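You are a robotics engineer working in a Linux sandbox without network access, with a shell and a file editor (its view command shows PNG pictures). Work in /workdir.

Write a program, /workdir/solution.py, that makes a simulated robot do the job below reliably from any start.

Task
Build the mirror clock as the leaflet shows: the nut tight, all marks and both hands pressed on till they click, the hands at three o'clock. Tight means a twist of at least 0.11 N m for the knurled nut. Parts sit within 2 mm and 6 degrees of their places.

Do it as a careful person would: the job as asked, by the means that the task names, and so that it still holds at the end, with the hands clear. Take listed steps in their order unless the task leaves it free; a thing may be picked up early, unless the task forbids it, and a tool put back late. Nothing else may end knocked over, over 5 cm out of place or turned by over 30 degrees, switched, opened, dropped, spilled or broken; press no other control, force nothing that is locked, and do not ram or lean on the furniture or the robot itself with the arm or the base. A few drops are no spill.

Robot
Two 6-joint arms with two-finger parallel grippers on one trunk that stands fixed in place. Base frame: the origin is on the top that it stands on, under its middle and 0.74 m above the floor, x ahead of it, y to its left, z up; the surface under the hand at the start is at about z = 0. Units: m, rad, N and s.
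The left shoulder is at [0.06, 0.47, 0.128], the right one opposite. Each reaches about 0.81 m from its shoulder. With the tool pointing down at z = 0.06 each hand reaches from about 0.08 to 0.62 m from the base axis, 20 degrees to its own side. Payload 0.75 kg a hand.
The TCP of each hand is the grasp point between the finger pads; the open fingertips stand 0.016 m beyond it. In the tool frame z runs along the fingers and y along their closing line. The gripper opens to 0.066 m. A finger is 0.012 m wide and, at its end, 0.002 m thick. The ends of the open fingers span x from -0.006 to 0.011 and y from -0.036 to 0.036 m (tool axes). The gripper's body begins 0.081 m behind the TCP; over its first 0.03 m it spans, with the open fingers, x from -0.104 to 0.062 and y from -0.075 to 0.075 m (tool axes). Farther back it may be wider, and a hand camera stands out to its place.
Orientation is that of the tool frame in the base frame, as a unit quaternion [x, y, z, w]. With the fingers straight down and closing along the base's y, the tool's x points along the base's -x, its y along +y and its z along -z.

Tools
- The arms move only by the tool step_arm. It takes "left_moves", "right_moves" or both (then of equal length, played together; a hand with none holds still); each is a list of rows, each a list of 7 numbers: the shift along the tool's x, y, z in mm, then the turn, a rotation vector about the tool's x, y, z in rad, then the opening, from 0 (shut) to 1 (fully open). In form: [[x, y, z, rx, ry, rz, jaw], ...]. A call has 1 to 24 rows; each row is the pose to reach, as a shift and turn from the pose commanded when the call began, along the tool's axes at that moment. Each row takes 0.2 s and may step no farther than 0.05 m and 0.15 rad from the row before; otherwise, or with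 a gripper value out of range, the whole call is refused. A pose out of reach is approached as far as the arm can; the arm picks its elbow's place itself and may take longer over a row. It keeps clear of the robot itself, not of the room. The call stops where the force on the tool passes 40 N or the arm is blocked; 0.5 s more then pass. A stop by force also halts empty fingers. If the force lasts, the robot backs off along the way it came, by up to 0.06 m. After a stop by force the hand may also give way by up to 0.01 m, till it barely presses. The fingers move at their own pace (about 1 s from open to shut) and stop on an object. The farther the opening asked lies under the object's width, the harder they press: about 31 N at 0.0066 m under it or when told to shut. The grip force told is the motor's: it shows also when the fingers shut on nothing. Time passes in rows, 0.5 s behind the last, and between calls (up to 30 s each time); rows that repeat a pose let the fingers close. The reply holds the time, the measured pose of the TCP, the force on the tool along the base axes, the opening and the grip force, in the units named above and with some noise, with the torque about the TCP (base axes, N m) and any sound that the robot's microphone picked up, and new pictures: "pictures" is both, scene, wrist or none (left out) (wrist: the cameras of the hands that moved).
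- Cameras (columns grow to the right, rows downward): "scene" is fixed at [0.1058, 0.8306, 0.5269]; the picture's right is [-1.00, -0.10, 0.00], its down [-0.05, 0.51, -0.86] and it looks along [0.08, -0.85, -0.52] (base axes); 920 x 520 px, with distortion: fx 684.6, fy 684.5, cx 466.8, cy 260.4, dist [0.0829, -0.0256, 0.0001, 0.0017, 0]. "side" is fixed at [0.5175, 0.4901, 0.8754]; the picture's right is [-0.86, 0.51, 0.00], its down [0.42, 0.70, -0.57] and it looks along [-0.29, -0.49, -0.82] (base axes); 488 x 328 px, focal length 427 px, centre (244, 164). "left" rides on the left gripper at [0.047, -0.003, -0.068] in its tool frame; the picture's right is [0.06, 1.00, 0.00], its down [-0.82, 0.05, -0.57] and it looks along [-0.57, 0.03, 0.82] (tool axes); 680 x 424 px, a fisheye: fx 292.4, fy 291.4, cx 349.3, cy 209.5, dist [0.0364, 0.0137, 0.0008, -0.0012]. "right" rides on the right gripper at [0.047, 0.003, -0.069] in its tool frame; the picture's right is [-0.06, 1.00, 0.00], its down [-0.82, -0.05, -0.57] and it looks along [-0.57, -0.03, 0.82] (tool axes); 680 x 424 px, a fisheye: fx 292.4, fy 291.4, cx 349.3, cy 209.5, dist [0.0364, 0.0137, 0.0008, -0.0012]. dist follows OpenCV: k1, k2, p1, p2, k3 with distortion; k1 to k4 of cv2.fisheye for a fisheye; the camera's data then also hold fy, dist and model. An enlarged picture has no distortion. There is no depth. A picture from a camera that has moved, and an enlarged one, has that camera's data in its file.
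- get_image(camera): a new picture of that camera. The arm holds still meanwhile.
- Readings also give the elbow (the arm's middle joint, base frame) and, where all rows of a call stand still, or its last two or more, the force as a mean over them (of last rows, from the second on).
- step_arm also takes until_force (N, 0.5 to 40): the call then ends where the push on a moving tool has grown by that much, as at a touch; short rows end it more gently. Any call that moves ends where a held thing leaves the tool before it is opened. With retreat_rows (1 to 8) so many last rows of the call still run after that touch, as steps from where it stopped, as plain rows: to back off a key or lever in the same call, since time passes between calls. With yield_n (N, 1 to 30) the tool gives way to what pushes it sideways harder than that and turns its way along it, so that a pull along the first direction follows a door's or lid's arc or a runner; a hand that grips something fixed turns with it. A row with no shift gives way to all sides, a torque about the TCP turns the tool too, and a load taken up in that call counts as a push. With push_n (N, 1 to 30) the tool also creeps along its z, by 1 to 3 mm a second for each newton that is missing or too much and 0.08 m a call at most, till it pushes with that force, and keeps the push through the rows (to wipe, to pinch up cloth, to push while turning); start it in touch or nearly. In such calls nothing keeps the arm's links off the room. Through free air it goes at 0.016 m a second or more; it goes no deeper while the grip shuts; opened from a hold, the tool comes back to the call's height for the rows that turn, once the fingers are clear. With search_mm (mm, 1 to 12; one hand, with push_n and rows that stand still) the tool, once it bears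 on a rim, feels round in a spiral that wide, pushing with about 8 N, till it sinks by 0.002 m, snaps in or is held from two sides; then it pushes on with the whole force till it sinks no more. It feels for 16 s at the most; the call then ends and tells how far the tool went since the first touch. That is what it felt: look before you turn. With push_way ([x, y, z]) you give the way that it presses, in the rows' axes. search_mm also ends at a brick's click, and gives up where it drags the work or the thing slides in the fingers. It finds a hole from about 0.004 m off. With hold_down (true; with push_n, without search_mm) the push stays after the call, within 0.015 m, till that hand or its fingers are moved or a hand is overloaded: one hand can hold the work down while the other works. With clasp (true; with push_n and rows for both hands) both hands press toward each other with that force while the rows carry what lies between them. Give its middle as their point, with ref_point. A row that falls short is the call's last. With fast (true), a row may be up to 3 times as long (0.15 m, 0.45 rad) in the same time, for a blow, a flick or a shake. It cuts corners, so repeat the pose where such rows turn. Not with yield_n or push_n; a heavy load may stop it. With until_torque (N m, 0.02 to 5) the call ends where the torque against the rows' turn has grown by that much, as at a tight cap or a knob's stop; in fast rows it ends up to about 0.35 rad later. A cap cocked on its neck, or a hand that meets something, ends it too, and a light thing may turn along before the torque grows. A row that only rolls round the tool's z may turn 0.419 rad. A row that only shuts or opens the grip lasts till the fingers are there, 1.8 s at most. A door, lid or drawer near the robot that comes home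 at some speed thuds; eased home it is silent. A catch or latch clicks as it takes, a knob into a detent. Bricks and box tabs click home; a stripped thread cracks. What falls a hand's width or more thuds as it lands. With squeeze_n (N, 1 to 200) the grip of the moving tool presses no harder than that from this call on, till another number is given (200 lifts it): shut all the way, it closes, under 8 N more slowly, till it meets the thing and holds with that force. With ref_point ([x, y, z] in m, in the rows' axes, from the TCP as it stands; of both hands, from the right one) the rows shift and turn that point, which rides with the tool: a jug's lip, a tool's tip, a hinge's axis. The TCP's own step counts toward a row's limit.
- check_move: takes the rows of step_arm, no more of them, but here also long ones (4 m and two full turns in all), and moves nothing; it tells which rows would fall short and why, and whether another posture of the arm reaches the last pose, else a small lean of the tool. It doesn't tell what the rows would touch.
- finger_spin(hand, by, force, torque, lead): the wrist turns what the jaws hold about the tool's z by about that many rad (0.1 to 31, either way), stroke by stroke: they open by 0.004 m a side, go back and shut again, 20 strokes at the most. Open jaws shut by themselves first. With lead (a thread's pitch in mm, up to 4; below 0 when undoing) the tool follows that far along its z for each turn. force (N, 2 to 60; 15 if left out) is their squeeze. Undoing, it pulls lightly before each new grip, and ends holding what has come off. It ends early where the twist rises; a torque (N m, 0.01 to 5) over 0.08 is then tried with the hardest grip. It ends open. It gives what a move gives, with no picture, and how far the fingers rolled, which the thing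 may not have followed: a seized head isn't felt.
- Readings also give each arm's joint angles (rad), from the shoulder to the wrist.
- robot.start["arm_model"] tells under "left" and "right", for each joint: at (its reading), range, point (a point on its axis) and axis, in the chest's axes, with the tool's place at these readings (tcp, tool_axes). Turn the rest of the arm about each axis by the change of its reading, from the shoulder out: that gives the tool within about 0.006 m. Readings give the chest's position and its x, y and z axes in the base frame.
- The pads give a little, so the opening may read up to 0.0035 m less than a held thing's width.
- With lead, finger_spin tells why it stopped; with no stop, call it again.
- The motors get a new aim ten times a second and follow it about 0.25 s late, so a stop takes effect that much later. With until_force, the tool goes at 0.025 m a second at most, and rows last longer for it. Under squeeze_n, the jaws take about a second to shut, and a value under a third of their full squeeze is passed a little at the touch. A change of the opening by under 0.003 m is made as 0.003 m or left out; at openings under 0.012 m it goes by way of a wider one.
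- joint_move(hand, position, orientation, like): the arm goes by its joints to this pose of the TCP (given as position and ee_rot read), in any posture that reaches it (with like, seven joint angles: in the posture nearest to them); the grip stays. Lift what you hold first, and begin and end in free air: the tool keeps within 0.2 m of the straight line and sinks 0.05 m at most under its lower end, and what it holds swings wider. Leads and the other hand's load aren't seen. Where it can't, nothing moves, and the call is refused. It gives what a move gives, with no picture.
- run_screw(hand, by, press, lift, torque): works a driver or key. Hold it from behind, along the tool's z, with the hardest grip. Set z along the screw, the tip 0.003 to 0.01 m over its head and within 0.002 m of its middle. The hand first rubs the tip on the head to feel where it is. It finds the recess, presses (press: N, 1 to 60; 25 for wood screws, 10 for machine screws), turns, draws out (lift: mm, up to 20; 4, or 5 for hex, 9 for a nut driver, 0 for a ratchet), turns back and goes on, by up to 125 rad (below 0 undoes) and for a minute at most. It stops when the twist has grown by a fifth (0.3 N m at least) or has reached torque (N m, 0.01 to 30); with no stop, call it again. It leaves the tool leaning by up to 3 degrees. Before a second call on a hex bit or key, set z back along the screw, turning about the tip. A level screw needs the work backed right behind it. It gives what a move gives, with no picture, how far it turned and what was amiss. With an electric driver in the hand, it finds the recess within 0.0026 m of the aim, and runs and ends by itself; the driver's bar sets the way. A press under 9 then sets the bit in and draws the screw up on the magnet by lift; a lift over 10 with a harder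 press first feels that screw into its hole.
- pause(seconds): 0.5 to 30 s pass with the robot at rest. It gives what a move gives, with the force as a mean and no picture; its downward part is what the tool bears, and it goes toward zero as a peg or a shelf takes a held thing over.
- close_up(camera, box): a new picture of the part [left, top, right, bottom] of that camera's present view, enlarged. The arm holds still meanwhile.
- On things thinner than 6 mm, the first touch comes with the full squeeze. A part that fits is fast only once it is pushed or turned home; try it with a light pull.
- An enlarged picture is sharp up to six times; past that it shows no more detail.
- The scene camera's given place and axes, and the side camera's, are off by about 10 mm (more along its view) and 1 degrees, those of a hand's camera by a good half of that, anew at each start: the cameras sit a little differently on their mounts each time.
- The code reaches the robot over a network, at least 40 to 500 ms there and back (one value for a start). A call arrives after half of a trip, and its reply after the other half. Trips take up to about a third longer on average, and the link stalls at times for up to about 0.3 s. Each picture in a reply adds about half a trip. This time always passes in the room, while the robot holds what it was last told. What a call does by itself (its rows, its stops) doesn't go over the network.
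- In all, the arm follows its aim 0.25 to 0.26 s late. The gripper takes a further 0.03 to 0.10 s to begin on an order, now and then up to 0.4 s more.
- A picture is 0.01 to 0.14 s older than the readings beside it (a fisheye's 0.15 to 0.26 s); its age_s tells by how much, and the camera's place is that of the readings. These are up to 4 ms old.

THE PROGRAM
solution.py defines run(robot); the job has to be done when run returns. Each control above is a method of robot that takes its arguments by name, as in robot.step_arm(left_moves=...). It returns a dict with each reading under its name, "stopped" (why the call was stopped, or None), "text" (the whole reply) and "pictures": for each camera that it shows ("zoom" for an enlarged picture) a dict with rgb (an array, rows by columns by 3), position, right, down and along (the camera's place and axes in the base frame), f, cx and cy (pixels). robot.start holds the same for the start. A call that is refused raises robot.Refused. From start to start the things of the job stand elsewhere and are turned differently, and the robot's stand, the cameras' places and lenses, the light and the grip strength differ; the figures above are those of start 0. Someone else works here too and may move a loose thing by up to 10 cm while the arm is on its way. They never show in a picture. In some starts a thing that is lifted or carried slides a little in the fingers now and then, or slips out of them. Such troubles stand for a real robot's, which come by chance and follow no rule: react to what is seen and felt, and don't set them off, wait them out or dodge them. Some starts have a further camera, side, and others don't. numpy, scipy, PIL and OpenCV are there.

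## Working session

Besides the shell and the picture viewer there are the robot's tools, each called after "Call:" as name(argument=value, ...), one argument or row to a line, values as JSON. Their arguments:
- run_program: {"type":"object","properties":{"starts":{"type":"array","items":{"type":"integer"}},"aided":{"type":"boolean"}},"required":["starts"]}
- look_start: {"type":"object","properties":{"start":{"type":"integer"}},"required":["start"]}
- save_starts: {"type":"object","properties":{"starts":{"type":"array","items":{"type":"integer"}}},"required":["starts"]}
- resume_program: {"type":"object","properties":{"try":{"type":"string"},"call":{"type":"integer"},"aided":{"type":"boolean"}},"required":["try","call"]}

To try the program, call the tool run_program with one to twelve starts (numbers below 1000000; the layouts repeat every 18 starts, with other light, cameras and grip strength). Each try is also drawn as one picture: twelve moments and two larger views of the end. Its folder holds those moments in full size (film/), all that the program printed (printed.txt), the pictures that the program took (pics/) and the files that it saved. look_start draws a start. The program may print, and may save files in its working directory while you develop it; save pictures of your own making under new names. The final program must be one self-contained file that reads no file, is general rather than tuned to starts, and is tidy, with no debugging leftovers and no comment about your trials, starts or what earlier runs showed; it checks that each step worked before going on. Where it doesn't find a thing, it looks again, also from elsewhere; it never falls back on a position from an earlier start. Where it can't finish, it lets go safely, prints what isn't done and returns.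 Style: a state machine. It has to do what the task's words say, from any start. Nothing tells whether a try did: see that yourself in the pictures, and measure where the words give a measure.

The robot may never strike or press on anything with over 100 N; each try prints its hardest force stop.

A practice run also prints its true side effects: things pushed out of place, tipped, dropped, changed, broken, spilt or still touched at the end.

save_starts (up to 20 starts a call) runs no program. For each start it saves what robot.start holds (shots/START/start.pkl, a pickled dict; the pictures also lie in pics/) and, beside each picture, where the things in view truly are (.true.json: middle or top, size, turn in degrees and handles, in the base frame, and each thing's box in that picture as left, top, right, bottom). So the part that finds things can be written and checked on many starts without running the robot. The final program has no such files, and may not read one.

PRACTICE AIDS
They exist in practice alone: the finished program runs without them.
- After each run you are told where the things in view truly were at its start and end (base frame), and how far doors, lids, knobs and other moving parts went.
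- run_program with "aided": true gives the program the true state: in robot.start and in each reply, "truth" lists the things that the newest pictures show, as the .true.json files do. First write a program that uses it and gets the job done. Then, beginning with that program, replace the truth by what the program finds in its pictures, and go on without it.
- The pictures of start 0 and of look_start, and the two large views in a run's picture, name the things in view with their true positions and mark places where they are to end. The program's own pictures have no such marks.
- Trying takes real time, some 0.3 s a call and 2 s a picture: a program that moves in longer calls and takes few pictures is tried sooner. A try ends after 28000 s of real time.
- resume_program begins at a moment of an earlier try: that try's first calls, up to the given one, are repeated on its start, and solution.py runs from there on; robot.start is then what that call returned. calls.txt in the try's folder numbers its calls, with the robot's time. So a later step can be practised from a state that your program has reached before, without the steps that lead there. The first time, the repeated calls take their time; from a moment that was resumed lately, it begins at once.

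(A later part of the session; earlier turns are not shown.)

```bash
cd /workdir && cat src/h_job.py
```

```text
# ---------------------------------------------------------------- the job

SPINDLE_TOP = 0.038
TIGHT = 0.15  # N m, with a margin over the 0.11 asked


class Seat:
    """Where a part belongs, in the dial frame. It comes free `entry` above that, and is let go within `engaged` of it."""

    def __init__(self, kind, place, entry, engaged, hour=None):
        self.kind, self.place, self.entry, self.engaged = kind, place, entry, engaged
        self.name = kind.name + (f' at {hour}' if hour else '')
        self.clicks = kind.is_mark or kind.is_hand


def leaflet():
    """The seats in the leaflet's order."""
    seats = [Seat(kind, socket_pose(hour) @ pose(rot_z(np.pi / 4), -0.005 * UP), 0.005, 0.0025, hour)
             for kind, hours in ((RED, (12, 3, 6, 9)), (YELLOW, (1, 5, 7, 11)), (GREEN, (2, 4, 8, 10))) for hour in hours]
    return seats + [Seat(kind, pose(rot_z(yaw), z * UP), SPINDLE_TOP - z, engaged) for kind, yaw, z, engaged in (
        (ROSETTE, 0, 0, 0.002), (NUT, 0, 0.010, 0.006), (HOUR_HAND, -np.pi / 2, 0.021, 0.003), (MINUTE_HAND, 0, 0.0315, 0.003))]


def solids(kind, T):
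    return [(points, points[:, 2].max()) for points in (apply(T, solid) for solid in kind.solids)]


class Thing:
    """A loose part: at first only a blob that may be of several kinds, and with a pose once it is recognised."""

    def __init__(self, blob):
        self.colour, self.shunned, self.doubts = blob.colour, [], 0
        self.glimpse(blob)

    def glimpse(self, blob):
        self.kinds, self.place, self.outline, self.distance = blob.kinds(), blob.place, blob.outline, blob.distance
        self.pose = None

    def know(self, kind, T):
        self.kinds, self.place, self.pose = [kind], apply(T, kind.centre), T

    def shapes(self):
        return [(self.outline, self.place[2] + 0.01)] if self.pose is None else solids(self.kinds[0], self.pose)


class Job:
    """The state machine. Each state is a method that does one step and returns the next state."""

    def __init__(self, robot):
        self.robot = robot
        self.arms = [Arm(robot, side) for side in ('left', 'right')]
        self.todo, self.done, self.things = leaflet(), [], []
        self.dial = self.leaflet_at = None
        self.seat = self.thing = self.held = self.grip_width = self.goal = None
        self.calibrated = self.tightened = False
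        self.tries = Counter()  # of each state, since the last part was seated

    def run(self):
        state = self.calibrate
        while state:
            self.tries[state.__name__] += 1
            try:
                state = state()
            except (Trouble, self.robot.Refused) as trouble:
                print(f'{self.seat.name if self.seat else "start"}, {state.__name__}: {trouble}')
                state = None if state == self.give_up else self.recover
            if state not in (None, self.give_up) and self.tries[state.__name__] >= 12:
                state = self.give_up
        print('Not done: ' + ', '.join(seat.name for seat in self.todo) if self.todo else 'The clock is built.')

    # ------------------------------------------------------------ getting about

    def relief(self, without=None):
        shapes = [(ring(0.055, 0, 16), 0.09), (np.r_[ring(0.027, 0, 12), ring(0.027, 0, 12) - [0.1, 0, 0]], TALL)]
        for arm in self.arms:
            shapes += [(ring(radius, 0, 24) + arm.chain.shoulder, top) for radius, top in ((0.1, 0.01), (0.072, 0.07), (0.055, TALL))]
        if self.dial is not None:
            shapes += [(lattice([0.2 + 0.44 * z, 0.5], [-0.23, 0.23], [0]) + self.leaflet_at, z + 0.04) for z in np.arange(0, 0.3, 0.04)]
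            shapes += [(ring(radius, 0, 48) + self.dial[:3, 3], self.dial[2, 3] + top)
                       for radius, top in ((DIAL_RADIUS, 0), (0.004, SPINDLE_TOP))]
        for seat in self.done:
            shapes += solids(seat.kind, self.dial @ seat.place)
        for thing in self.things:
            shapes += thing.shapes() if thing is not without else []
        return Relief(shapes)

    def points(self, opening):
        """Points on the gripper and on what it holds, in the hand frame."""
        if self.held is None:
            return hand_points(max(opening, self.arm.width))
        return np.r_[hand_points(self.arm.width), apply(self.held, self.seat.kind.cloud)]

    def travel(self, goal, opening=None):
        arm = self.arm
        arm.sync()
        arm.go(goal, opening, via=plan_path(arm, self.relief(), goal, self.points(opening or 0)))
        if not near(arm.hand, goal, 0.015, 0.12):
            raise Trouble(f'the {arm.side} arm did not get there')

    def post(self, bearing, span, z, heading=0.0, lean=0.0):
        """A hand pose given from the working arm's shoulder."""
        turn = pose(rot_z(bearing), self.arm.chain.shoulder * [1, 1, 0])
        return turn @ pose(rot_z(heading) @ rot_y(lean), [span, 0, z])

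    def park(self):
        place = self.post(0.0, 0.25, 0.17)
        if not near(self.arm.hand, place, 0.03, 0.3):
            self.travel(place)

    def use(self, arm):
        if arm is not self.arm:
            self.park()
            self.arm = arm

    def nearest_arm(self, point):
        return min(self.arms, key=lambda arm: arm.chain.span(point))

    def lift_clear(self):
        """Lifts the hand straight up till it, and what it holds, is clear of all below."""
        arm = self.arm
        rise = self.relief().rise(apply(arm.hand, self.points(0)), Relief.TIGHT)[0]
        arm.go(lifted(arm.hand, float(np.clip(rise + 0.012, 0.02, 0.07))), shift=0.012)

    def holding(self):
        return self.held is not None and abs(self.arm.width - self.grip_width + 0.0012) < 0.003

    def let_go(self):
        arm = self.arm
        if arm.synced or self.holding():
            arm.bear(arm.hand, 0)
        self.held = None
        arm.grip(arm.width + SPARE)

    # ------------------------------------------------------------ seeing

    def dial_in(self, picture):
        """The dial's pose in the camera's frame and its covariance, or None."""
        to_camera = inv(self.arm.camera(picture))
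        seen = None if self.dial is None else fit_dial(picture, to_camera @ self.dial)
        if seen is None:
            rough = spot_dial(picture, inv(to_camera))
            seen = None if rough is None else fit_dial(picture, to_camera @ rough)
        return seen

    def see_dial(self):
        picture = self.arm.photo()
        seen = self.dial_in(picture)
        if seen is not None:
            self.dial = self.arm.camera(picture) @ seen[0]
        return seen is not None

    def blobs(self, picture):
        """The blobs in a picture that may be loose parts."""
        camera = self.arm.camera(picture)
        taken = [(seat.kind.colour, apply(self.dial @ seat.place, seat.kind.centre)) for seat in self.done]
        taken += [('yellow', apply(self.dial, z * UP)) for z in (0.01, 0.025)]

        def loose(blob):
            ray = unit(blob.place - camera[:3, 3])
            return (blob.whole and blob.distance < 0.48 and -0.1 < blob.place[0] < self.leaflet_at[0] + 0.21
                    and not (blob.colour == 'white' and 0.09 < blob.off_axis < 0.13 and blob.width > 0.0 and blob.area < 300e-6)
                    and all(colour != blob.colour or norm(np.cross(point - blob.place, ray)) > 0.014 for colour, point in taken))
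        return [blob for blob in find_blobs(picture, camera, self.dial) if loose(blob)]

    def glance(self):
        """Takes a picture and notes the parts in it."""
        blobs = self.blobs(self.arm.photo())
        for blob in blobs:
            known = [thing for thing in self.things if thing.colour == blob.colour and norm(thing.place - blob.place) < 0.022]
            if not known:
                self.things.append(Thing(blob))
            elif known[0].pose is None and known[0].kinds and blob.distance < known[0].distance:
                known[0].glimpse(blob)
        return blobs

    def measure(self, kind, guesses, leash):
        """The part's pose near one of the guesses, from an enlarged picture, and how well the picture bears it out."""
        arm = self.arm
        picture = arm.zoom(apply(guesses[0], kind.centre), kind.radius + 0.011)
        camera, fitter = arm.camera(picture), Fitter(picture, arm.mount, arm.width)
        best = guesses[0], 0.0
        for guess in guesses:
            def held_by(T):
                T = camera @ T
                return leash(apply(T, kind.middle) - apply(guess, kind.middle), rotvec(T[:3, :3] @ guess[:3, :3].T))
            T, score = fitter.refine(kind, inv(camera) @ guess, held_by, (0.004, 0.002, 0.0012, 0.0007, 0.0004))
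            if score > best[1]:
                best = camera @ T, score
            if score > 0.75:
                break
        return best

    def inspect(self):
        """Measures where the dial is and how the part sits in the fingers."""
        arm, kind = self.arm, self.seat.kind
        if not self.holding():
            raise Trouble('the part is no longer in the hand')
        if not self.see_dial():
            raise Trouble('the dial is not in sight')
        hand = arm.camera(arm.picture) @ inv(arm.mount)
        give = np.array([0.01, 0.0005, 0.003, 0.02, 0.05, 0.3 if kind.is_hand else 0.05])
        slips = [pose(rot_y(turn), -drop * UP) for drop, turn in ((0, 0), (0.004, 0), (0, 0.3), (0, -0.3))]
        part, score = self.measure(kind, [hand @ slip @ self.held for slip in slips],
                                   lambda shift, turn: np.r_[shift @ hand[:3, :3], turn @ hand[:3, :3]] / give)
        if score < 0.45:
            raise Trouble('the part is not seen well in the hand')
        self.held = inv(hand) @ part

    def measure_seated(self, heights):
        """The part's pose relative to its seat, where it sits about one of these heights above that; or None."""
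        if not self.see_dial():
            raise Trouble('the dial is not in sight')
        kind, seat = self.seat.kind, self.dial @ self.seat.place
        give = np.array([0.0003, 0.0003, 0.01, 0.01, 0.01, 1])
        guesses = [seat @ pose(rot_z(turn), height * UP) for turn in ((0, 0.2, -0.2) if kind is ROSETTE or kind.is_hand else [0])
                   for height in heights]
        part, score = self.measure(kind, guesses, lambda shift, turn: np.r_[shift, turn] / give)
        return inv(seat) @ part if score > 0.5 else None

    # ------------------------------------------------------------ states: finding things

    def calibrate(self):
        """Finds the dial, and from several views of it the true shape of each arm."""
        calibration = Calibration(self.arms)

        def take_in(picture):
            seen = self.dial_in(picture)
            if seen is not None:
                if calibration.dial is None:
                    rough = self.arm.camera(picture) @ seen[0]
                    calibration.begin(pose(rot_z(yaw_of(rough)), [*rough[:2, 3], DIAL_Z]))
                calibration.add(self.arm, picture, *seen[:2])
                self.dial = calibration.dial
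                self.leaflet_at = self.dial[:3, 3] * [1, 1, 0]
        for self.arm in self.arms:
            self.arm.find_mount()
            take_in(self.arm.picture)
        for arm in self.arms[::-1]:
            self.use(arm)
            for bearing in (-1.1, -0.8, -1.4):
                if self.dial is None:
                    self.travel(self.post(bearing * arm.sign, 0.42, 0.22, lean=0.2))
                    take_in(arm.photo())
            if self.dial is None:
                continue
            for back, aside, z, heading, lean in ((0.06, 0, 0.14, 0, 0), (0.05, 0.04, 0.12, -1.1, 0), (0.14, 0, 0.12, 0, -0.35),
                                                  (0.05, -0.04, 0.12, 1.1, 0)):
                span = min(arm.chain.span(self.dial[:3, 3]) - back, 0.51)
                self.travel(self.post(arm.chain.bearing(self.dial[:3, 3]) + aside / span, span, z, heading, lean))
                take_in(arm.photo())
        if min(len(views) for views in calibration.views.values()) < 3 or not calibration.agrees():
            raise Trouble('the views of the dial are too few or do not agree')
        self.calibrated = True
        return self.survey

    def survey(self):
        """Both arms look over their sides of the table, each time from other places."""
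        turn = (0, 0.3, -0.3)[(self.tries['survey'] - 1) % 3]
        self.things = []
        for arm in sorted(self.arms, key=lambda arm: arm is not self.arm):
            self.use(arm)
            for bearing, span, lean in ((-0.85, 0.40, 0.3), (-1.25, 0.25, 0.45), (-0.3, 0.23, 0.45)):
                self.travel(self.post((bearing + turn) * arm.sign, span, 0.2, 2 * turn, lean), 0.004)
                self.glance()
        return self.choose

    def choose(self):
        """Takes up the leaflet's next step: a part for it and a seat."""
        if not self.todo:
            return self.finish
        kind = self.todo[0].kind
        things = [thing for thing in self.things if kind in thing.kinds]
        if not things:
            return self.survey if self.tries['survey'] < 4 else self.give_up
        self.thing = min(things, key=lambda thing: thing.doubts + self.arm.chain.span(thing.place))
        owner = self.nearest_arm(self.thing.place)
        self.seat = min((seat for seat in self.todo if seat.kind is kind), key=lambda seat: sum(
            arm.chain.span((self.dial @ seat.place)[:3, 3]) ** 8 * (1 if arm is owner else -1) for arm in self.arms))
        seat = (self.dial @ self.seat.place)[:3, 3]
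        able = [arm for arm in self.arms if arm is owner or self.thing.place[0] > 0.13]
        self.use(min(able, key=lambda arm: max(arm.chain.span(self.thing.place), arm.chain.span(seat))))
        return self.look

    def levels(self, place):
        """The heights on which a part at that place may rest."""
        on_dial = norm((place - self.dial[:3, 3])[:2]) < DIAL_RADIUS and place[2] > 0.025
        return self.dial[2, 3] - np.array([0, 0.005]) if on_dial else np.array([0, MAT_Z])

    def look(self):
        """Looks closely at the chosen thing, from further sides while it is unclear what it is or which end is up."""
        arm, thing = self.arm, self.thing
        thing.doubts += 1
        used, best, missed = [], (None, None, 0.0), 0

        def dislike(rays):
            cost = sum(12 * np.exp((rays @ ray - 1) / 0.08) for ray in used)
            if best[2] > 0.6 and best[0].is_mark:
                cost = cost + 30 * (np.abs(rays @ best[1][:3, 2]) < 0.45)
            return cost
        while len(used) < 4 and missed < 2:
            self.travel(plan_view(arm, self.relief(), thing.place, dislike), FULL_OPENING)
            glimpses = [blob for blob in self.glance() if blob.colour == thing.colour and norm(blob.place - thing.place) < 0.03]
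            used.append(unit(arm.camera(arm.picture)[:3, 3] - thing.place))
            size = max([0.02, *(blob.length for blob in glimpses), *(2 * kind.radius for kind in thing.kinds)])
            picture = arm.zoom(thing.place, size / 2 + 0.012 + 0.015 * missed)
            blobs = [blob for blob in self.blobs(picture) if blob.colour == thing.colour and norm(blob.place - thing.place) < 0.03]
            if not blobs:
                missed += 1
                continue
            blob = min(blobs, key=lambda blob: norm(blob.place - thing.place))
            kind, part, score = recognise(Fitter(picture, arm.mount, arm.width), arm.camera(picture), blob, self.levels(blob.place))
            if kind and kind.is_mark and abs(used[-1] @ part[:3, 2]) < 0.3:
                score = min(score, 0.61)
            if score > best[2]:
                best = kind, part, score
            if score > 0.75:
                break
        if best[2] > 0.6:
            thing.know(*best[:2])
            return self.pick if best[0] is self.seat.kind else self.choose
        if missed < 2 and thing.doubts < 2:
            return self.choose
        thing.kinds = []
        if missed == 2:
            self.things.remove(thing)
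            self.look_round(thing.place)
        return self.choose

    def look_round(self, point):
        """Looks for parts near a point from above, from two sides."""
        for side in (1, -1):
            wish = unit(rot_z(self.arm.chain.bearing(point)) @ [-0.3, 0.3 * side, 1])
            self.travel(plan_view(self.arm, self.relief(), point + 0.06 * UP, lambda rays: 40 * (1 - rays @ wish)), 0.004)
            self.glance()

    # ------------------------------------------------------------ states: moving a part

    def pick(self):
        arm, thing, kind = self.arm, self.thing, self.seat.kind
        for again in (True, False):
            foot = foot_of(kind, thing.pose)
            leaning = 0.1 < tilt_of(thing.pose) < 1.2 and foot < MAT_Z / 2
            grasp, self.grip_width = plan_grasp(arm, self.relief(thing), kind, thing.pose, foot + leaning * (MAT_Z - 0.001),
                                                self.dial @ self.seat.place, thing.shunned)
            if not again or near(arm.hand, grasp @ VIEW, 0.02, 0.35):
                break
            self.travel(grasp @ VIEW, FULL_OPENING)
            arm.photo()
            part, score = self.measure(kind, [thing.pose], lambda shift, turn: np.r_[shift / 0.003, turn / [0.01, 0.01, 0.05]])
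            if score < 0.5:
                return self.look
            thing.know(kind, part)
        thing.shunned.append(grasp)
        held = inv(grasp) @ thing.pose
        above = grasp @ pose(p=[0, 0, 0.016])
        arm.go(above, min(self.grip_width + SPARE, FULL_OPENING), via=[grasp @ pose(p=[0, 0, 0.035])], shift=0.015)
        arm.settle(grasp @ pose(p=[0, 0, 0.011]), 0.0015, 0.002)
        arm.correct(arm.miss(grasp), True)
        if arm.miss(grasp)[2] < -0.0055:
            raise Trouble('the fingers do not get down round the part')
        arm.settle(grasp, 0.002, 0.0012, 2)
        if arm.miss(grasp)[2] < -0.002:
            arm.bear(arm.hand, 0)
        arm.grip(0)
        held[[0, 2], 3] += (apply(inv(arm.hand), apply(thing.pose, kind.middle)) - apply(held, kind.middle))[[0, 2]]
        self.held = held
        if not self.holding():
            raise Trouble('the fingers did not close on the part')
        self.things.remove(thing)
        self.lift_clear()
        return self.carry

    def carry(self):
        """Brings the part over its seat and measures both there, till the plan no longer changes."""
        arm = self.arm
        for rounds in range(4):
            self.goal = plan_seating(arm, self.relief(), self.seat.kind, self.dial @ self.seat.place, self.held)
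            if self.goal is None or self.held[2, 2] < 0.9:
                return self.set_down
            hover = lifted(self.goal, self.seat.entry + 0.011)
            if rounds and near(arm.hand, hover, 0.007, 0.1):
                return self.insert
            self.travel(hover)
            self.inspect()
        raise Trouble('the part does not come to rest over its seat')

    def set_down(self):
        """Sets the part on the dial's face, to take it anew in a better way or with the other arm."""
        arm, kind = self.arm, self.seat.kind
        next_arm = self.nearest_arm((self.dial @ self.seat.place)[:3, 3])
        for rounds in range(2):
            spot = plan_spot(arm, self.relief(), kind, self.held, self.dial, next_arm)
            if rounds == 0 or not near(arm.hand, lifted(spot, 0.012), 0.007, 0.1):
                self.travel(lifted(spot, 0.012))
            if rounds == 0:
                try:
                    self.inspect()
                except Trouble:
                    if not self.holding():
                        raise
        arm.settle(lifted(spot, 0.004), 0.003, 0.0015, 2)
        for _ in range(5):
            height = arm.hand[2, 3]
            arm.bear(spot, 2.5)
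            if arm.hand[2, 3] > height - 0.0005 and arm.miss(spot)[2] > -0.002:
                break
        self.thing.know(kind, arm.hand @ self.held)
        self.thing.shunned, self.thing.doubts = [], -1
        self.let_go()
        arm.go(arm.hand @ pose(p=[0, 0, 0.03]), shift=0.012)
        self.things.append(self.thing)
        return self.choose

    def height(self):
        return self.arm.hand[2, 3] - self.goal[2, 3]

    def work_down(self):
        """Lowers the held part to where it is engaged, and wiggles it where it catches. Tells whether it got there."""
        arm, catches, caught = self.arm, 0, False
        while self.height() > self.seat.engaged:
            before = self.height()
            if caught or before < self.seat.engaged + 0.005 or before > self.seat.entry - 0.001:
                arm.bear(self.goal, 3)
            else:
                arm.correct(arm.miss(lifted(self.goal, before - 0.005)), True)
            caught = self.height() > max(before - 0.0008, self.seat.engaged)
            if caught:
                catches += 1
                if catches > 5:
                    return False
                arm.bear(self.goal, 1)
                arm.wiggle(0.0006 + 0.0003 * catches)
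        return True

    def push(self, forces):
        """Bears down harder and harder till it clicks."""
        for force in forces:
            if not self.arm.clicked:
                self.arm.bear(self.goal, force)

    def insert(self):
        arm, seat = self.arm, self.seat
        arm.clicked = False
        arm.settle(lifted(self.goal, seat.entry + 0.004), 0.001, 0.0015)
        arm.correct(arm.miss(lifted(self.goal, seat.entry - 0.001)), False)
        if not self.work_down() and self.height() > seat.entry - 0.002:
            raise Trouble('the part does not go in')
        self.push((6, 9, 12) if seat.clicks else (3,))
        self.let_go()
        arm.go(lifted(self.goal, self.height() + seat.kind.height + 0.002), shift=0.008)
        return self.screw if seat.kind is NUT else self.press if seat.clicks and not arm.clicked else self.check

    def press(self):
        """Presses on the part's top with the fingertips."""
        arm, kind = self.arm, self.seat.kind
        turn = self.goal[:3, :3]
        corner = turn @ [-0.005 * np.clip(turn[2, 0] / 0.05, -1, 1), 0, 0]
        top = apply(self.dial @ self.seat.place, (kind.height - 0.001 * (kind is MINUTE_HAND)) * UP)
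        self.goal = pose(turn, top - corner)
        arm.go(lifted(self.goal, 0.01), shift=0.01)
        arm.grip(0.011 if kind.is_mark else 0.007)
        arm.settle(lifted(self.goal, 0.006), 0.0012, 0.002)
        arm.correct(arm.miss(lifted(self.goal, 0.001)), False)
        self.push((4, 9, 14, 18, 22, 25, 28))
        arm.bear(self.goal, 0)
        arm.go(lifted(self.goal, 0.012), shift=0.008)
        return self.check

    def screw(self):
        """Runs the nut down stroke by stroke, and tightens it with a last slow one."""
        self.use(self.nearest_arm(self.dial[:3, 3]))
        arm, height, snug = self.arm, self.seat.engaged, False

        def grasp(offset):
            place = apply(self.dial @ self.seat.place, (NUT.tips + 0.0005) * UP)
            return pose(rot_z(arm.chain.bearing(place) + 2.6), place) @ pose(p=[-offset, 0, 0])
        for _ in range(18):
            hover = lifted(grasp(0.002), height + 0.013)
            if norm(arm.miss(hover)[:3]) < 0.015:
                arm.roll(2.6 - arm.chain.heading(arm.hand), 0.4)
            self.travel(hover, NUT.width + SPARE)
            nut = self.measure_seated([height, 0.009, 0.001])
            if nut is None:
                return self.check
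            snug = nut[2, 3] < 0.0012 and (snug or height - nut[2, 3] < 0.0001)
            height = nut[2, 3]
            self.goal = grasp(0.0005 if snug else 0.002)
            arm.settle(lifted(self.goal, height + 0.005), 0.0015, 0.002)
            arm.settle(lifted(self.goal, height), 0.0012, 0.001)
            arm.grip(0)
            self.held, self.grip_width = inv(self.goal) @ self.dial @ self.seat.place, NUT.width
            self.work_down()
            arm.bear(self.goal, 4)
            if snug:
                arm.roll(-0.6, 0.027, until_torque=TIGHT)
            else:
                arm.roll(-5.2, 0.22, until_torque=0.07)
            resisted = bool(arm.stopped) and self.holding()
            self.let_go()
            arm.go(lifted(arm.hand, 0.012), shift=0.008)
            arm.sync()
            if snug and resisted:
                self.tightened = True
                return self.check
            snug = resisted
        raise Trouble('the nut does not get tight')

    def check(self):
        """Makes sure that the part is seated: a mark by its click, the others also by sight."""
        arm, seat = self.arm, self.seat
        if not (seat.kind.is_mark and arm.clicked):
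            place = (self.dial @ seat.place)[:3, 3]
            self.travel(plan_view(arm, self.relief(), place + 0.008 * UP, lambda rays: 0), FULL_OPENING)
            part = self.measure_seated([0, seat.entry / 2, seat.entry])
            if part is None:
                raise Trouble('the part is not seen on its seat')
            off = min(abs(wrap(yaw_of(part @ turn))) for turn in seat.kind.turns)
            self.last_check = part, off
            if seat.clicks and not arm.clicked and self.tries['press'] < 3:
                return self.press
        self.todo.remove(seat)
        self.done.append(seat)
        self.tries.clear()
        self.seat = None
        return self.choose

    # ------------------------------------------------------------ states: trouble and the end

    def recover(self):
        """Gets the hand clear, and finds out how things stand."""
        arm = self.arm
        if not self.holding():
            self.held = None
            arm.grip(arm.width + SPARE)
        place = arm.hand[:3, 3].copy()
        self.lift_clear()
        arm.sync()
        if not self.calibrated:
            return self.calibrate
        if self.holding():
            return self.set_down if self.tries['carry'] % 3 == 0 else self.carry
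        place[2] = 0.014
        self.look_round(place)
        return self.choose

    def give_up(self):
        if self.holding():
            self.set_down()
        self.lift_clear()
        self.finish()

    def finish(self):
        self.park()


def run(robot):
    Job(robot).run()
```

```bash
cd /workdir && cat src/a_geometry.py src/c_chain.py src/e_arm.py
```

```text
from collections import Counter

import cv2
import numpy as np
from scipy.ndimage import gaussian_filter
from scipy.spatial.transform import Rotation

# ---------------------------------------------------------------- geometry

UP = np.array([0.0, 0.0, 1.0])
DOWN = np.diag([-1.0, 1.0, -1.0])
SMALL = np.repeat([0.001, 0.01], 3)  # a twist's natural units


def rot(vector):
    return cv2.Rodrigues(np.asarray(vector, float).reshape(3, 1))[0]


def rotvec(matrix):
    return Rotation.from_matrix(matrix).as_rotvec()


def rot_x(a):
    return rot([a, 0, 0])


def rot_y(a):
    return rot([0, a, 0])


def rot_z(a):
    return rot([0, 0, a])


def norm(v):
    return float(np.linalg.norm(v))


def unit(v):
    v = np.asarray(v, float)
    return v / np.maximum(np.linalg.norm(v, axis=-1, keepdims=True), 1e-12)


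def wrap(angle, period=2 * np.pi):
    return (angle + period / 2) % period - period / 2


def pose(R=np.eye(3), p=(0, 0, 0)):
    T = np.eye(4)
    T[:3, :3], T[:3, 3] = R, p
    return T


def inv(T):
    return np.linalg.inv(T)


def lifted(T, height):
    return pose(p=height * UP) @ T


def near(a, b, distance, angle):
    return norm(a[:3, 3] - b[:3, 3]) < distance and norm(rotvec(a[:3, :3].T @ b[:3, :3])) < angle


def apply(T, points):
    return np.asarray(points, float) @ T[:3, :3].T + T[:3, 3]


def twist(x):
    """The pose made of a shift x[:3] and a rotation vector x[3:]."""
    return pose(rot(x[3:6]), x[:3])


def untwist(T):
    return np.r_[T[:3, 3], rotvec(T[:3, :3])]


def turn_between(a, b):
    """The least rotation that takes direction a to direction b."""
    a, b = unit(a), unit(b)
    axis = np.cross(a, b)
    if norm(axis) < 1e-9:
        return np.eye(3) if a @ b > 0 else rot(np.pi * unit(np.cross(a, [0.6, 0.8, 0.01])))
    return rot(unit(axis) * np.arctan2(norm(axis), a @ b))


def tilt_of(T):
    return float(np.arccos(np.clip(T[2, 2], -1, 1)))


def yaw_of(T):
    R = turn_between(T[:3, 2], UP) @ T[:3, :3]
    return float(np.arctan2(R[1, 0], R[0, 0]))


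def ring(radius, z, count, phase=0.0):
    a = phase + np.arange(count) * 2 * np.pi / count
    return np.c_[radius * np.cos(a), radius * np.sin(a), np.full(count, z)]


def fit(misses, leash, x, rounds=4):
    """Robust least squares. Misses count less as they grow past 1; the leash counts in full.

    Both are functions of x, whose entries should be of the order of 1. Gives x, the misses and x's covariance.
    """
    x = np.array(x, float)
    steps = 1e-4 * np.eye(len(x))
    for _ in range(rounds):
        r, s = misses(x), leash(x)
        J = np.array([misses(x + d) - r for d in steps]).T / 1e-4
        K = np.array([leash(x + d) - s for d in steps]).T / 1e-4
        step = np.zeros(len(x))
        for k in range(4):
            left = r + J @ step
            width = max(1.0, 1.5 * float(np.median(np.abs(left)))) if len(r) else 1.0
            w = 1 / (width ** 2 + left ** 2)
            H = J.T @ (w[:, None] * J) + K.T @ K + 1e-9 * np.eye(len(x))
            step = -np.linalg.solve(H, J.T @ (w * r) + K.T @ s)
        x += step
        if np.abs(step).max() < 2e-3:
            break
    return x, misses(x), np.linalg.inv(H)


def sample(image, pixels):
    """The image's values between pixels."""
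    u = np.clip(pixels[..., 0], 0, image.shape[1] - 1.001)
    v = np.clip(pixels[..., 1], 0, image.shape[0] - 1.001)
    x, y = u.astype(int), v.astype(int)
    a, b = u - x, v - y
    if image.ndim == 3:
        a, b = a[..., None], b[..., None]
    return ((image[y, x] * (1 - a) + image[y, x + 1] * a) * (1 - b)
            + (image[y + 1, x] * (1 - a) + image[y + 1, x + 1] * a) * b)


class Picture:
    """A picture with its lens. `read` is the camera's pose as the robot reads it."""

    def __init__(self, data):
        self.rgb = np.ascontiguousarray(data['rgb'])
        self.height, self.width = self.rgb.shape[:2]
        self.f = np.array([data['f'], data.get('fy', data['f'])], float)
        self.c = np.array([data['cx'], data['cy']], float)
        self.fisheye = data.get('model') == 'fisheye'
        self.dist = np.asarray(data.get('dist', np.zeros(5)), float)
        u, _, vt = np.linalg.svd(np.c_[data['right'], data['down'], data['along']])
        self.read = pose(u @ vt, data['position'])

    def project(self, points):
        """Pixels of points given in the camera's frame."""
        p = np.asarray(points, float)
        k = self.dist
        if self.fisheye:
            r = np.maximum(np.hypot(p[..., 0], p[..., 1]), 1e-12)
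            t = np.minimum(np.arctan2(r, p[..., 2]), 1.7)
            s = t * t
            xy = p[..., :2] * (t * (1 + s * (k[0] + s * (k[1] + s * (k[2] + s * k[3])))) / r)[..., None]
        else:
            xy = p[..., :2] / np.maximum(p[..., 2:], 1e-4)
            if k.any():
                x, y = xy[..., 0], xy[..., 1]
                s = np.minimum(x * x + y * y, 1.5)
                g = 1 + s * (k[0] + s * (k[1] + s * k[4]))
                xy = np.stack([x * g + 2 * k[2] * x * y + k[3] * (s + 2 * x * x),
                               y * g + 2 * k[3] * x * y + k[2] * (s + 2 * y * y)], -1)
        return xy * self.f + self.c

    def rays(self, pixels):
        """Unit rays, in the camera's frame, through pixels."""
        xy = (np.asarray(pixels, float).reshape(-1, 2) - self.c) / self.f
        k = self.dist
        if self.fisheye:
            d = np.maximum(np.hypot(xy[:, 0], xy[:, 1]), 1e-12)
            t = d.copy()
            for _ in range(8):
                s = t * t
                t = d / (1 + s * (k[0] + s * (k[1] + s * (k[2] + s * k[3]))))
            return np.c_[xy * (np.sin(t) / d)[:, None], np.cos(t)]
        if k.any():
            xy = cv2.undistortPoints(xy[:, None], np.eye(3), k)[:, 0]
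        return unit(np.c_[xy, np.ones(len(xy))])

    def inside(self, pixels, margin=0.0):
        u, v = pixels[..., 0], pixels[..., 1]
        ok = (u >= margin) & (v >= margin) & (u <= self.width - 1 - margin) & (v <= self.height - 1 - margin)
        if self.fisheye:
            ok &= np.hypot(u - self.c[0], v - self.c[1]) < 1.16 * self.f[0] - margin
        return ok

    def on_plane(self, camera, pixels, z):
        """Where the rays through pixels meet the level z, for a camera at that pose."""
        d = self.rays(pixels) @ camera[:3, :3].T
        return camera[:3, 3] + d * ((z - camera[2, 3]) / np.minimum(d[:, 2], -1e-3))[:, None]


# ---------------------------------------------------------------- arm kinematics
# Hand frame: origin midway between the fingertips, z up along the fingers, y along their closing line,
# x away from the camera. Fingers that point straight down have no tilt in it.

JOINTS = [0, 1, 3, 4, 5, 6]
HAND = pose(DOWN, [0.003, 0, 0.016])


class Chain:
    """The six turning joints of one arm, from the robot's own model."""

    def __init__(self, start, side):
        model = start['arm_model'][side]
        chest = pose(np.array(start['chest axes']).T, start['chest position'])
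        self.at = np.array(model['at'])[JOINTS]
        self.range = np.array(model['range'])[JOINTS]
        self.points = apply(chest, np.array(model['point'])[JOINTS])
        self.axes = unit(np.array(model['axis'])[JOINTS] @ chest[:3, :3].T)
        u, _, vt = np.linalg.svd(np.array(model['tool_axes']).T)
        self.hand = chest @ pose(u @ vt, model['tcp']) @ HAND
        self.shoulder = self.points[1]
        self.screws = np.zeros((6, 4, 4))
        self.screws[:, :3, :3] = np.cross(np.eye(3), self.axes[:, None])
        self.screws[:, :3, 3] = np.cross(self.points, self.axes)

    def links(self, q):
        """How each link has moved from the model's posture; q may hold many postures."""
        angle = (np.asarray(q) - self.at)[..., None, None]
        moves = np.eye(4) + np.sin(angle) * self.screws + (1 - np.cos(angle)) * (self.screws @ self.screws)
        for k in range(1, 6):
            moves[..., k, :, :] = moves[..., k - 1, :, :] @ moves[..., k, :, :]
        return moves

    def forward(self, q):
        return self.links(q)[..., 5, :, :] @ self.hand

    def jacobian(self, q):
        moves = self.links(q)
        hand = moves[5] @ self.hand
        axes = np.einsum('kij,kj->ki', moves[:, :3, :3], self.axes)
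        points = np.einsum('kij,kj->ki', moves[:, :3, :3], self.points) + moves[:, :3, 3]
        return hand, np.r_[np.cross(axes, hand[:3, 3] - points).T, axes.T]

    def bearing(self, point):
        return float(np.arctan2(point[1] - self.shoulder[1], point[0] - self.shoulder[0]))

    def span(self, point):
        return norm((np.asarray(point) - self.shoulder)[:2])

    def heading(self, hand):
        """The hand's yaw as counted from the direction in which the arm points."""
        return wrap(yaw_of(hand) - self.bearing(hand[:3, 3]))

    def solve(self, goal, q=None):
        """Joint angles that put the hand at the goal, or None."""
        if q is None:
            q = self.at.copy()
            q[0] += self.axes[0, 2] * wrap(self.bearing(goal[:3, 3]) - self.bearing(self.hand[:3, 3]))
            q[5] += self.axes[5, 2] * (self.heading(goal) - self.heading(self.hand))
        q = np.array(q, float)
        for _ in range(60):
            hand, J = self.jacobian(q)
            miss = np.r_[goal[:3, 3] - hand[:3, 3], rotvec(goal[:3, :3] @ hand[:3, :3].T)]
            if np.abs(miss).max() < 1e-6:
                return q
            step = np.linalg.solve(J.T @ J + 1e-6 * np.eye(6), J.T @ miss)
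            q += step * min(1.0, 0.4 / np.abs(step).max())
        return None

    def between(self, a, b, share):
        """The pose that far along an arc round the shoulder from pose a to pose b."""
        def parts(T):
            p = T[:3, 3]
            lean = rot_z(-yaw_of(T)) @ rotvec(turn_between(UP, T[:3, 2]))
            return np.r_[self.bearing(p), self.span(p), p[2], self.heading(T), lean]
        first, last = parts(a), parts(b)
        last[0] = first[0] + wrap(last[0] - first[0])
        bearing, span, z, heading, *lean = first + share * (last - first)
        return pose(rot_z(bearing + heading) @ rot(lean),
                    [self.shoulder[0] + span * np.cos(bearing), self.shoulder[1] + span * np.sin(bearing), z])


# ---------------------------------------------------------------- moving an arm

FULL_OPENING = 0.066
ROW_SHIFT, ROW_TURN = 0.045, 0.14
STIFFNESS = np.array([100, 265, 227, 20, 37, 20])  # of the joints, N m per rad


class Trouble(Exception):
    """A step did not work."""


class Arm:
    """One arm. Poses are true poses of the hand frame, except `read` and `command`, which are in the robot's terms."""

    def __init__(self, robot, side):
        self.robot, self.side = robot, side
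        self.sign = 1 if side == 'left' else -1
        self.chain = Chain(robot.start, side)
        self.errors = np.zeros(7)
        self.clicked = self.synced = False
        self.take(robot.start)
        self.command, self.opening = self.read, self.width
        self.mounts_read = []
        self.mount = self.seen_mount = self.nominal_mount = inv(self.read) @ Picture(robot.start['pictures'][side]).read
        self.mount_spread = np.diag(np.repeat([0.006, 0.007], 3) ** 2)
        self.learnt = np.zeros((3, 6))

    def take(self, reply):
        def value(name):
            return np.array(reply[f'{self.side}_{name}'], float)
        self.read = pose(Rotation.from_quat(value('ee_rot')).as_matrix(), value('position')) @ HAND
        self.q = value('joint angles')[JOINTS]
        self.width, self.stopped = float(value('width')), reply.get('stopped')
        self.clicked |= 'snap' in str(reply.get('heard'))
        self.picture = None

    def find_mount(self):
        """Finds how the camera truly sits on the hand, where the open fingers show well enough."""
        self.sync()
        if self.width < FULL_OPENING - 0.002:
            self.grip(FULL_OPENING)
        picture = self.photo()
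        found = fit_mount(picture, self.nominal_mount, self.width)
        if found is not None:
            self.seen_mount, self.mount_spread = found
            self.mount = self.seen_mount

    def joint_errors(self, q, errors):
        span = np.linalg.norm(self.chain.forward(q)[..., :2, 3] - self.chain.shoulder[:2], axis=-1)
        return errors[:6] + errors[6] * (span - 0.4)[..., None] * np.eye(6)[1]

    def correction(self, q, errors):
        """The move that takes a pose as read, in posture q, to the true pose."""
        return self.chain.forward(q + self.joint_errors(q, errors)) @ np.linalg.inv(self.chain.forward(q))

    @property
    def hand(self):
        return self.correction(self.q, self.errors) @ self.read

    def camera(self, picture):
        """The true pose of the camera for a picture just taken."""
        return self.correction(self.q, self.errors) @ picture.read @ inv(self.nominal_mount) @ self.mount

    def posture(self, goal):
        """The joint readings at which the hand truly is at the goal, or None where it cannot be."""
        q = self.chain.solve(goal)
        if q is None:
            return None
        q = q - self.joint_errors(q, self.errors)
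        return q if (q > self.chain.range[:, 0] + 0.05).all() and (q < self.chain.range[:, 1] - 0.05).all() else None

    def rows(self, commands, openings):
        before = inv(self.command @ inv(HAND))
        return [[*map(float, untwist(before @ T @ inv(HAND)) * [1000, 1000, 1000, 1, 1, 1]), float(opening / FULL_OPENING)]
                for T, opening in zip(commands, openings)]

    def play(self, commands, opening=None, **options):
        """Sends poses, given in the robot's terms, as rows."""
        self.opening = self.opening if opening is None else opening
        for first in range(0, len(commands), 24):
            part = commands[first:first + 24]
            options[self.side + '_moves'] = self.rows(part, [self.opening] * len(part))
            self.take(self.robot.step_arm(**options))
            self.command = part[-1]
            if self.stopped:
                self.command, self.synced = self.read, False
                if 'until_torque' in options:
                    return
                raise Trouble(f'the {self.side} arm was stopped ({self.stopped})')

    def sync(self):
        """Makes the command known again, as it is not at the start or after a stop."""
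        if not self.synced:
            command = self.chain.forward(self.q - self.lag(self.q, np.zeros(6)))
            tool = command @ inv(HAND)
            self.take(self.robot.joint_move(hand=self.side, position=tool[:3, 3].tolist(),
                                            orientation=Rotation.from_matrix(tool[:3, :3]).as_quat().tolist(),
                                            like=np.insert(self.q, 2, 0.0).tolist()))
            self.command, self.synced = command, True

    def grip(self, opening):
        self.play([self.command], min(opening, FULL_OPENING))

    def photo(self):
        """A picture from the hand's camera; its place is also the newest reading of the hand's."""
        picture = Picture(self.robot.get_image(camera=self.side)['pictures'][self.side])
        if self.picture is None:
            self.mounts_read.append(untwist(inv(self.read) @ picture.read))
            self.nominal_mount = twist(np.mean(self.mounts_read, 0))
        self.picture, self.read = picture, picture.read @ inv(self.nominal_mount)
        return picture

    def zoom(self, point, half):
        """An enlarged picture of what lies within `half` of the point."""
        whole = self.picture or self.photo()
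        point = apply(inv(self.camera(whole)), point)
        reach = min(half * whole.f[0] / norm(point), whole.height / 2 - 2)
        middle = np.clip(whole.project(point), reach + 1, [whole.width - 1 - reach, whole.height - 1 - reach])
        box = [int(x) for x in (*(middle - reach), *(middle + reach))]
        return Picture(self.robot.close_up(camera=self.side, box=box)['pictures']['zoom'])

    def way(self, first, last, shift=ROW_SHIFT):
        """Poses one row apart that lead from one command to another."""
        count = 1
        while True:
            poses = [first] + [self.chain.between(first, last, (k + 1) / count) for k in range(count)]
            steps = np.array([untwist(HAND @ inv(a) @ b @ inv(HAND)) for a, b in zip(poses, poses[1:])])
            need = max(np.linalg.norm(steps[:, :3], axis=1).max() / shift, np.linalg.norm(steps[:, 3:], axis=1).max() / ROW_TURN)
            if need <= 1:
                return poses[1:]
            count = max(count + 1, int(count * need))

    def lag(self, q, way):
        """How far the joints end from their command in posture q, after a slow move in the given directions."""
        span = self.chain.span(self.chain.forward(q)[:3, 3])
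        sag = np.array([0, 0.040 * span, 0.008, 0, 0.001, 0])
        friction = np.array([0.0042, 0.025 * span, 0.008, 0.002, 0.003, 0.0055])
        learnt = np.where(way > 0, self.learnt[0], np.where(way < 0, self.learnt[1], self.learnt[:2].mean(0)))
        return sag - way * friction + learnt

    def go(self, goal, opening=None, via=(), shift=ROW_SHIFT, **options):
        """Moves by way of the given poses to the goal, to within a few millimetres."""
        commands, before = [self.command], self.q
        for T in [*via, goal]:
            q = self.posture(T)
            if q is None:
                raise Trouble('a pose is out of reach')
            way = np.clip((q - before) / 0.03, -1, 1)
            commands += self.way(commands[-1], self.chain.forward(q - self.lag(q, 0.7 * way)), shift)
            before = q
        self.play(commands[1:], opening, **options)

    def step_joints(self, change, rows=2, **options):
        """A small move of the joints, with their friction allowed for."""
        way = np.sign(change) * (np.abs(change) > 0.0004)
        before, now = self.q, self.chain.solve(self.command, self.q)
        expected = self.lag(before + change, way)
        aim = before + change - expected
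        aim = np.where(way * (aim - now) < np.abs(change) * np.abs(way), now + change, aim)
        aim = np.where((way == 0) & (np.arange(6) > 2), now, aim)
        poses = list(self.chain.forward(np.linspace(now, aim, rows + 1)[1:]))
        self.play(poses, **options)
        moved = way * (self.q - before) > 0.002
        for k, direction in enumerate((1, -1)):
            self.learnt[k] += 0.4 * (moved & (way == direction)) * np.clip(self.q - aim - expected, -0.006, 0.006)

    def miss(self, goal, hand=None):
        hand = self.hand if hand is None else hand
        return np.r_[goal[:3, 3] - hand[:3, 3], rotvec(goal[:3, :3] @ hand[:3, :3].T)]

    def correct(self, miss, coarse, **options):
        """One correction. Unless it is coarse, the shoulder and waist stand still and the wrist leans a little."""
        J = self.chain.jacobian(self.q)[1]
        change = np.zeros(6)
        if coarse:
            change = np.linalg.solve(J, miss)
        else:
            free = [2, 3, 4, 5] if abs(miss[2]) > 0.001 else [3, 4, 5]
            weights = np.array([1, 1, 1, 0.003, 0.003, 0.1])
            change[free] = np.linalg.lstsq(weights[:, None] * J[:, free], weights * miss, rcond=None)[0]
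        self.step_joints(change, rows=max(2, int(norm(miss[:3]) / 0.008) + 1), **options)

    def settle(self, goal, across, up, attempts=5):
        """Corrects till the hand is that near to the goal, across and in height."""
        for _ in range(attempts):
            miss = self.miss(goal)
            if norm(miss[:2]) < across and abs(miss[2]) < up and norm(miss[3:]) < 0.03:
                return
            self.correct(miss, norm(miss[:2]) > 0.004 or norm(miss[3:5]) > 0.025)

    def bear(self, goal, force, rows=3, **options):
        """Keeps the hand over the goal, at the height it has, and bears down with about that force."""
        q = self.posture(pose(goal[:3, :3], [*goal[:2, 3], self.hand[2, 3]]))
        give = -force * self.chain.jacobian(q)[1][2] / STIFFNESS
        aim = q + give - self.lag(q, np.sign(give) * (np.abs(give) > 0.001))
        now = self.chain.solve(self.command, self.q)
        self.play(list(self.chain.forward(np.linspace(now, aim, rows + 1)[1:])), **options)

    def wiggle(self, radius):
        """Circles the fingertips and rocks them about their axis, by the wrist alone."""
        q = self.chain.solve(self.command, self.q)
        turns = 0.9 * np.arange(10)
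        sizes = (radius / 0.2 + 0.003) * np.array([0.5, *[1] * 8, 0])
        changes = sizes[:, None] * np.c_[np.zeros((10, 3)), np.cos(turns), np.sin(turns), 3 * np.sin(1.7 * turns)]
        self.play(list(self.chain.forward(q + changes)))

    def roll(self, angle, step, **options):
        """Turns the hand about its axis by the last joint alone; counterclockwise is above 0."""
        q = self.chain.solve(self.command, self.q)
        angles = np.linspace(0, angle, int(abs(angle) / step) + 2)[1:] * np.sign(self.chain.axes[5, 2])
        self.play(list(self.chain.forward(q + angles[:, None] * np.eye(6)[5])), **options)
```

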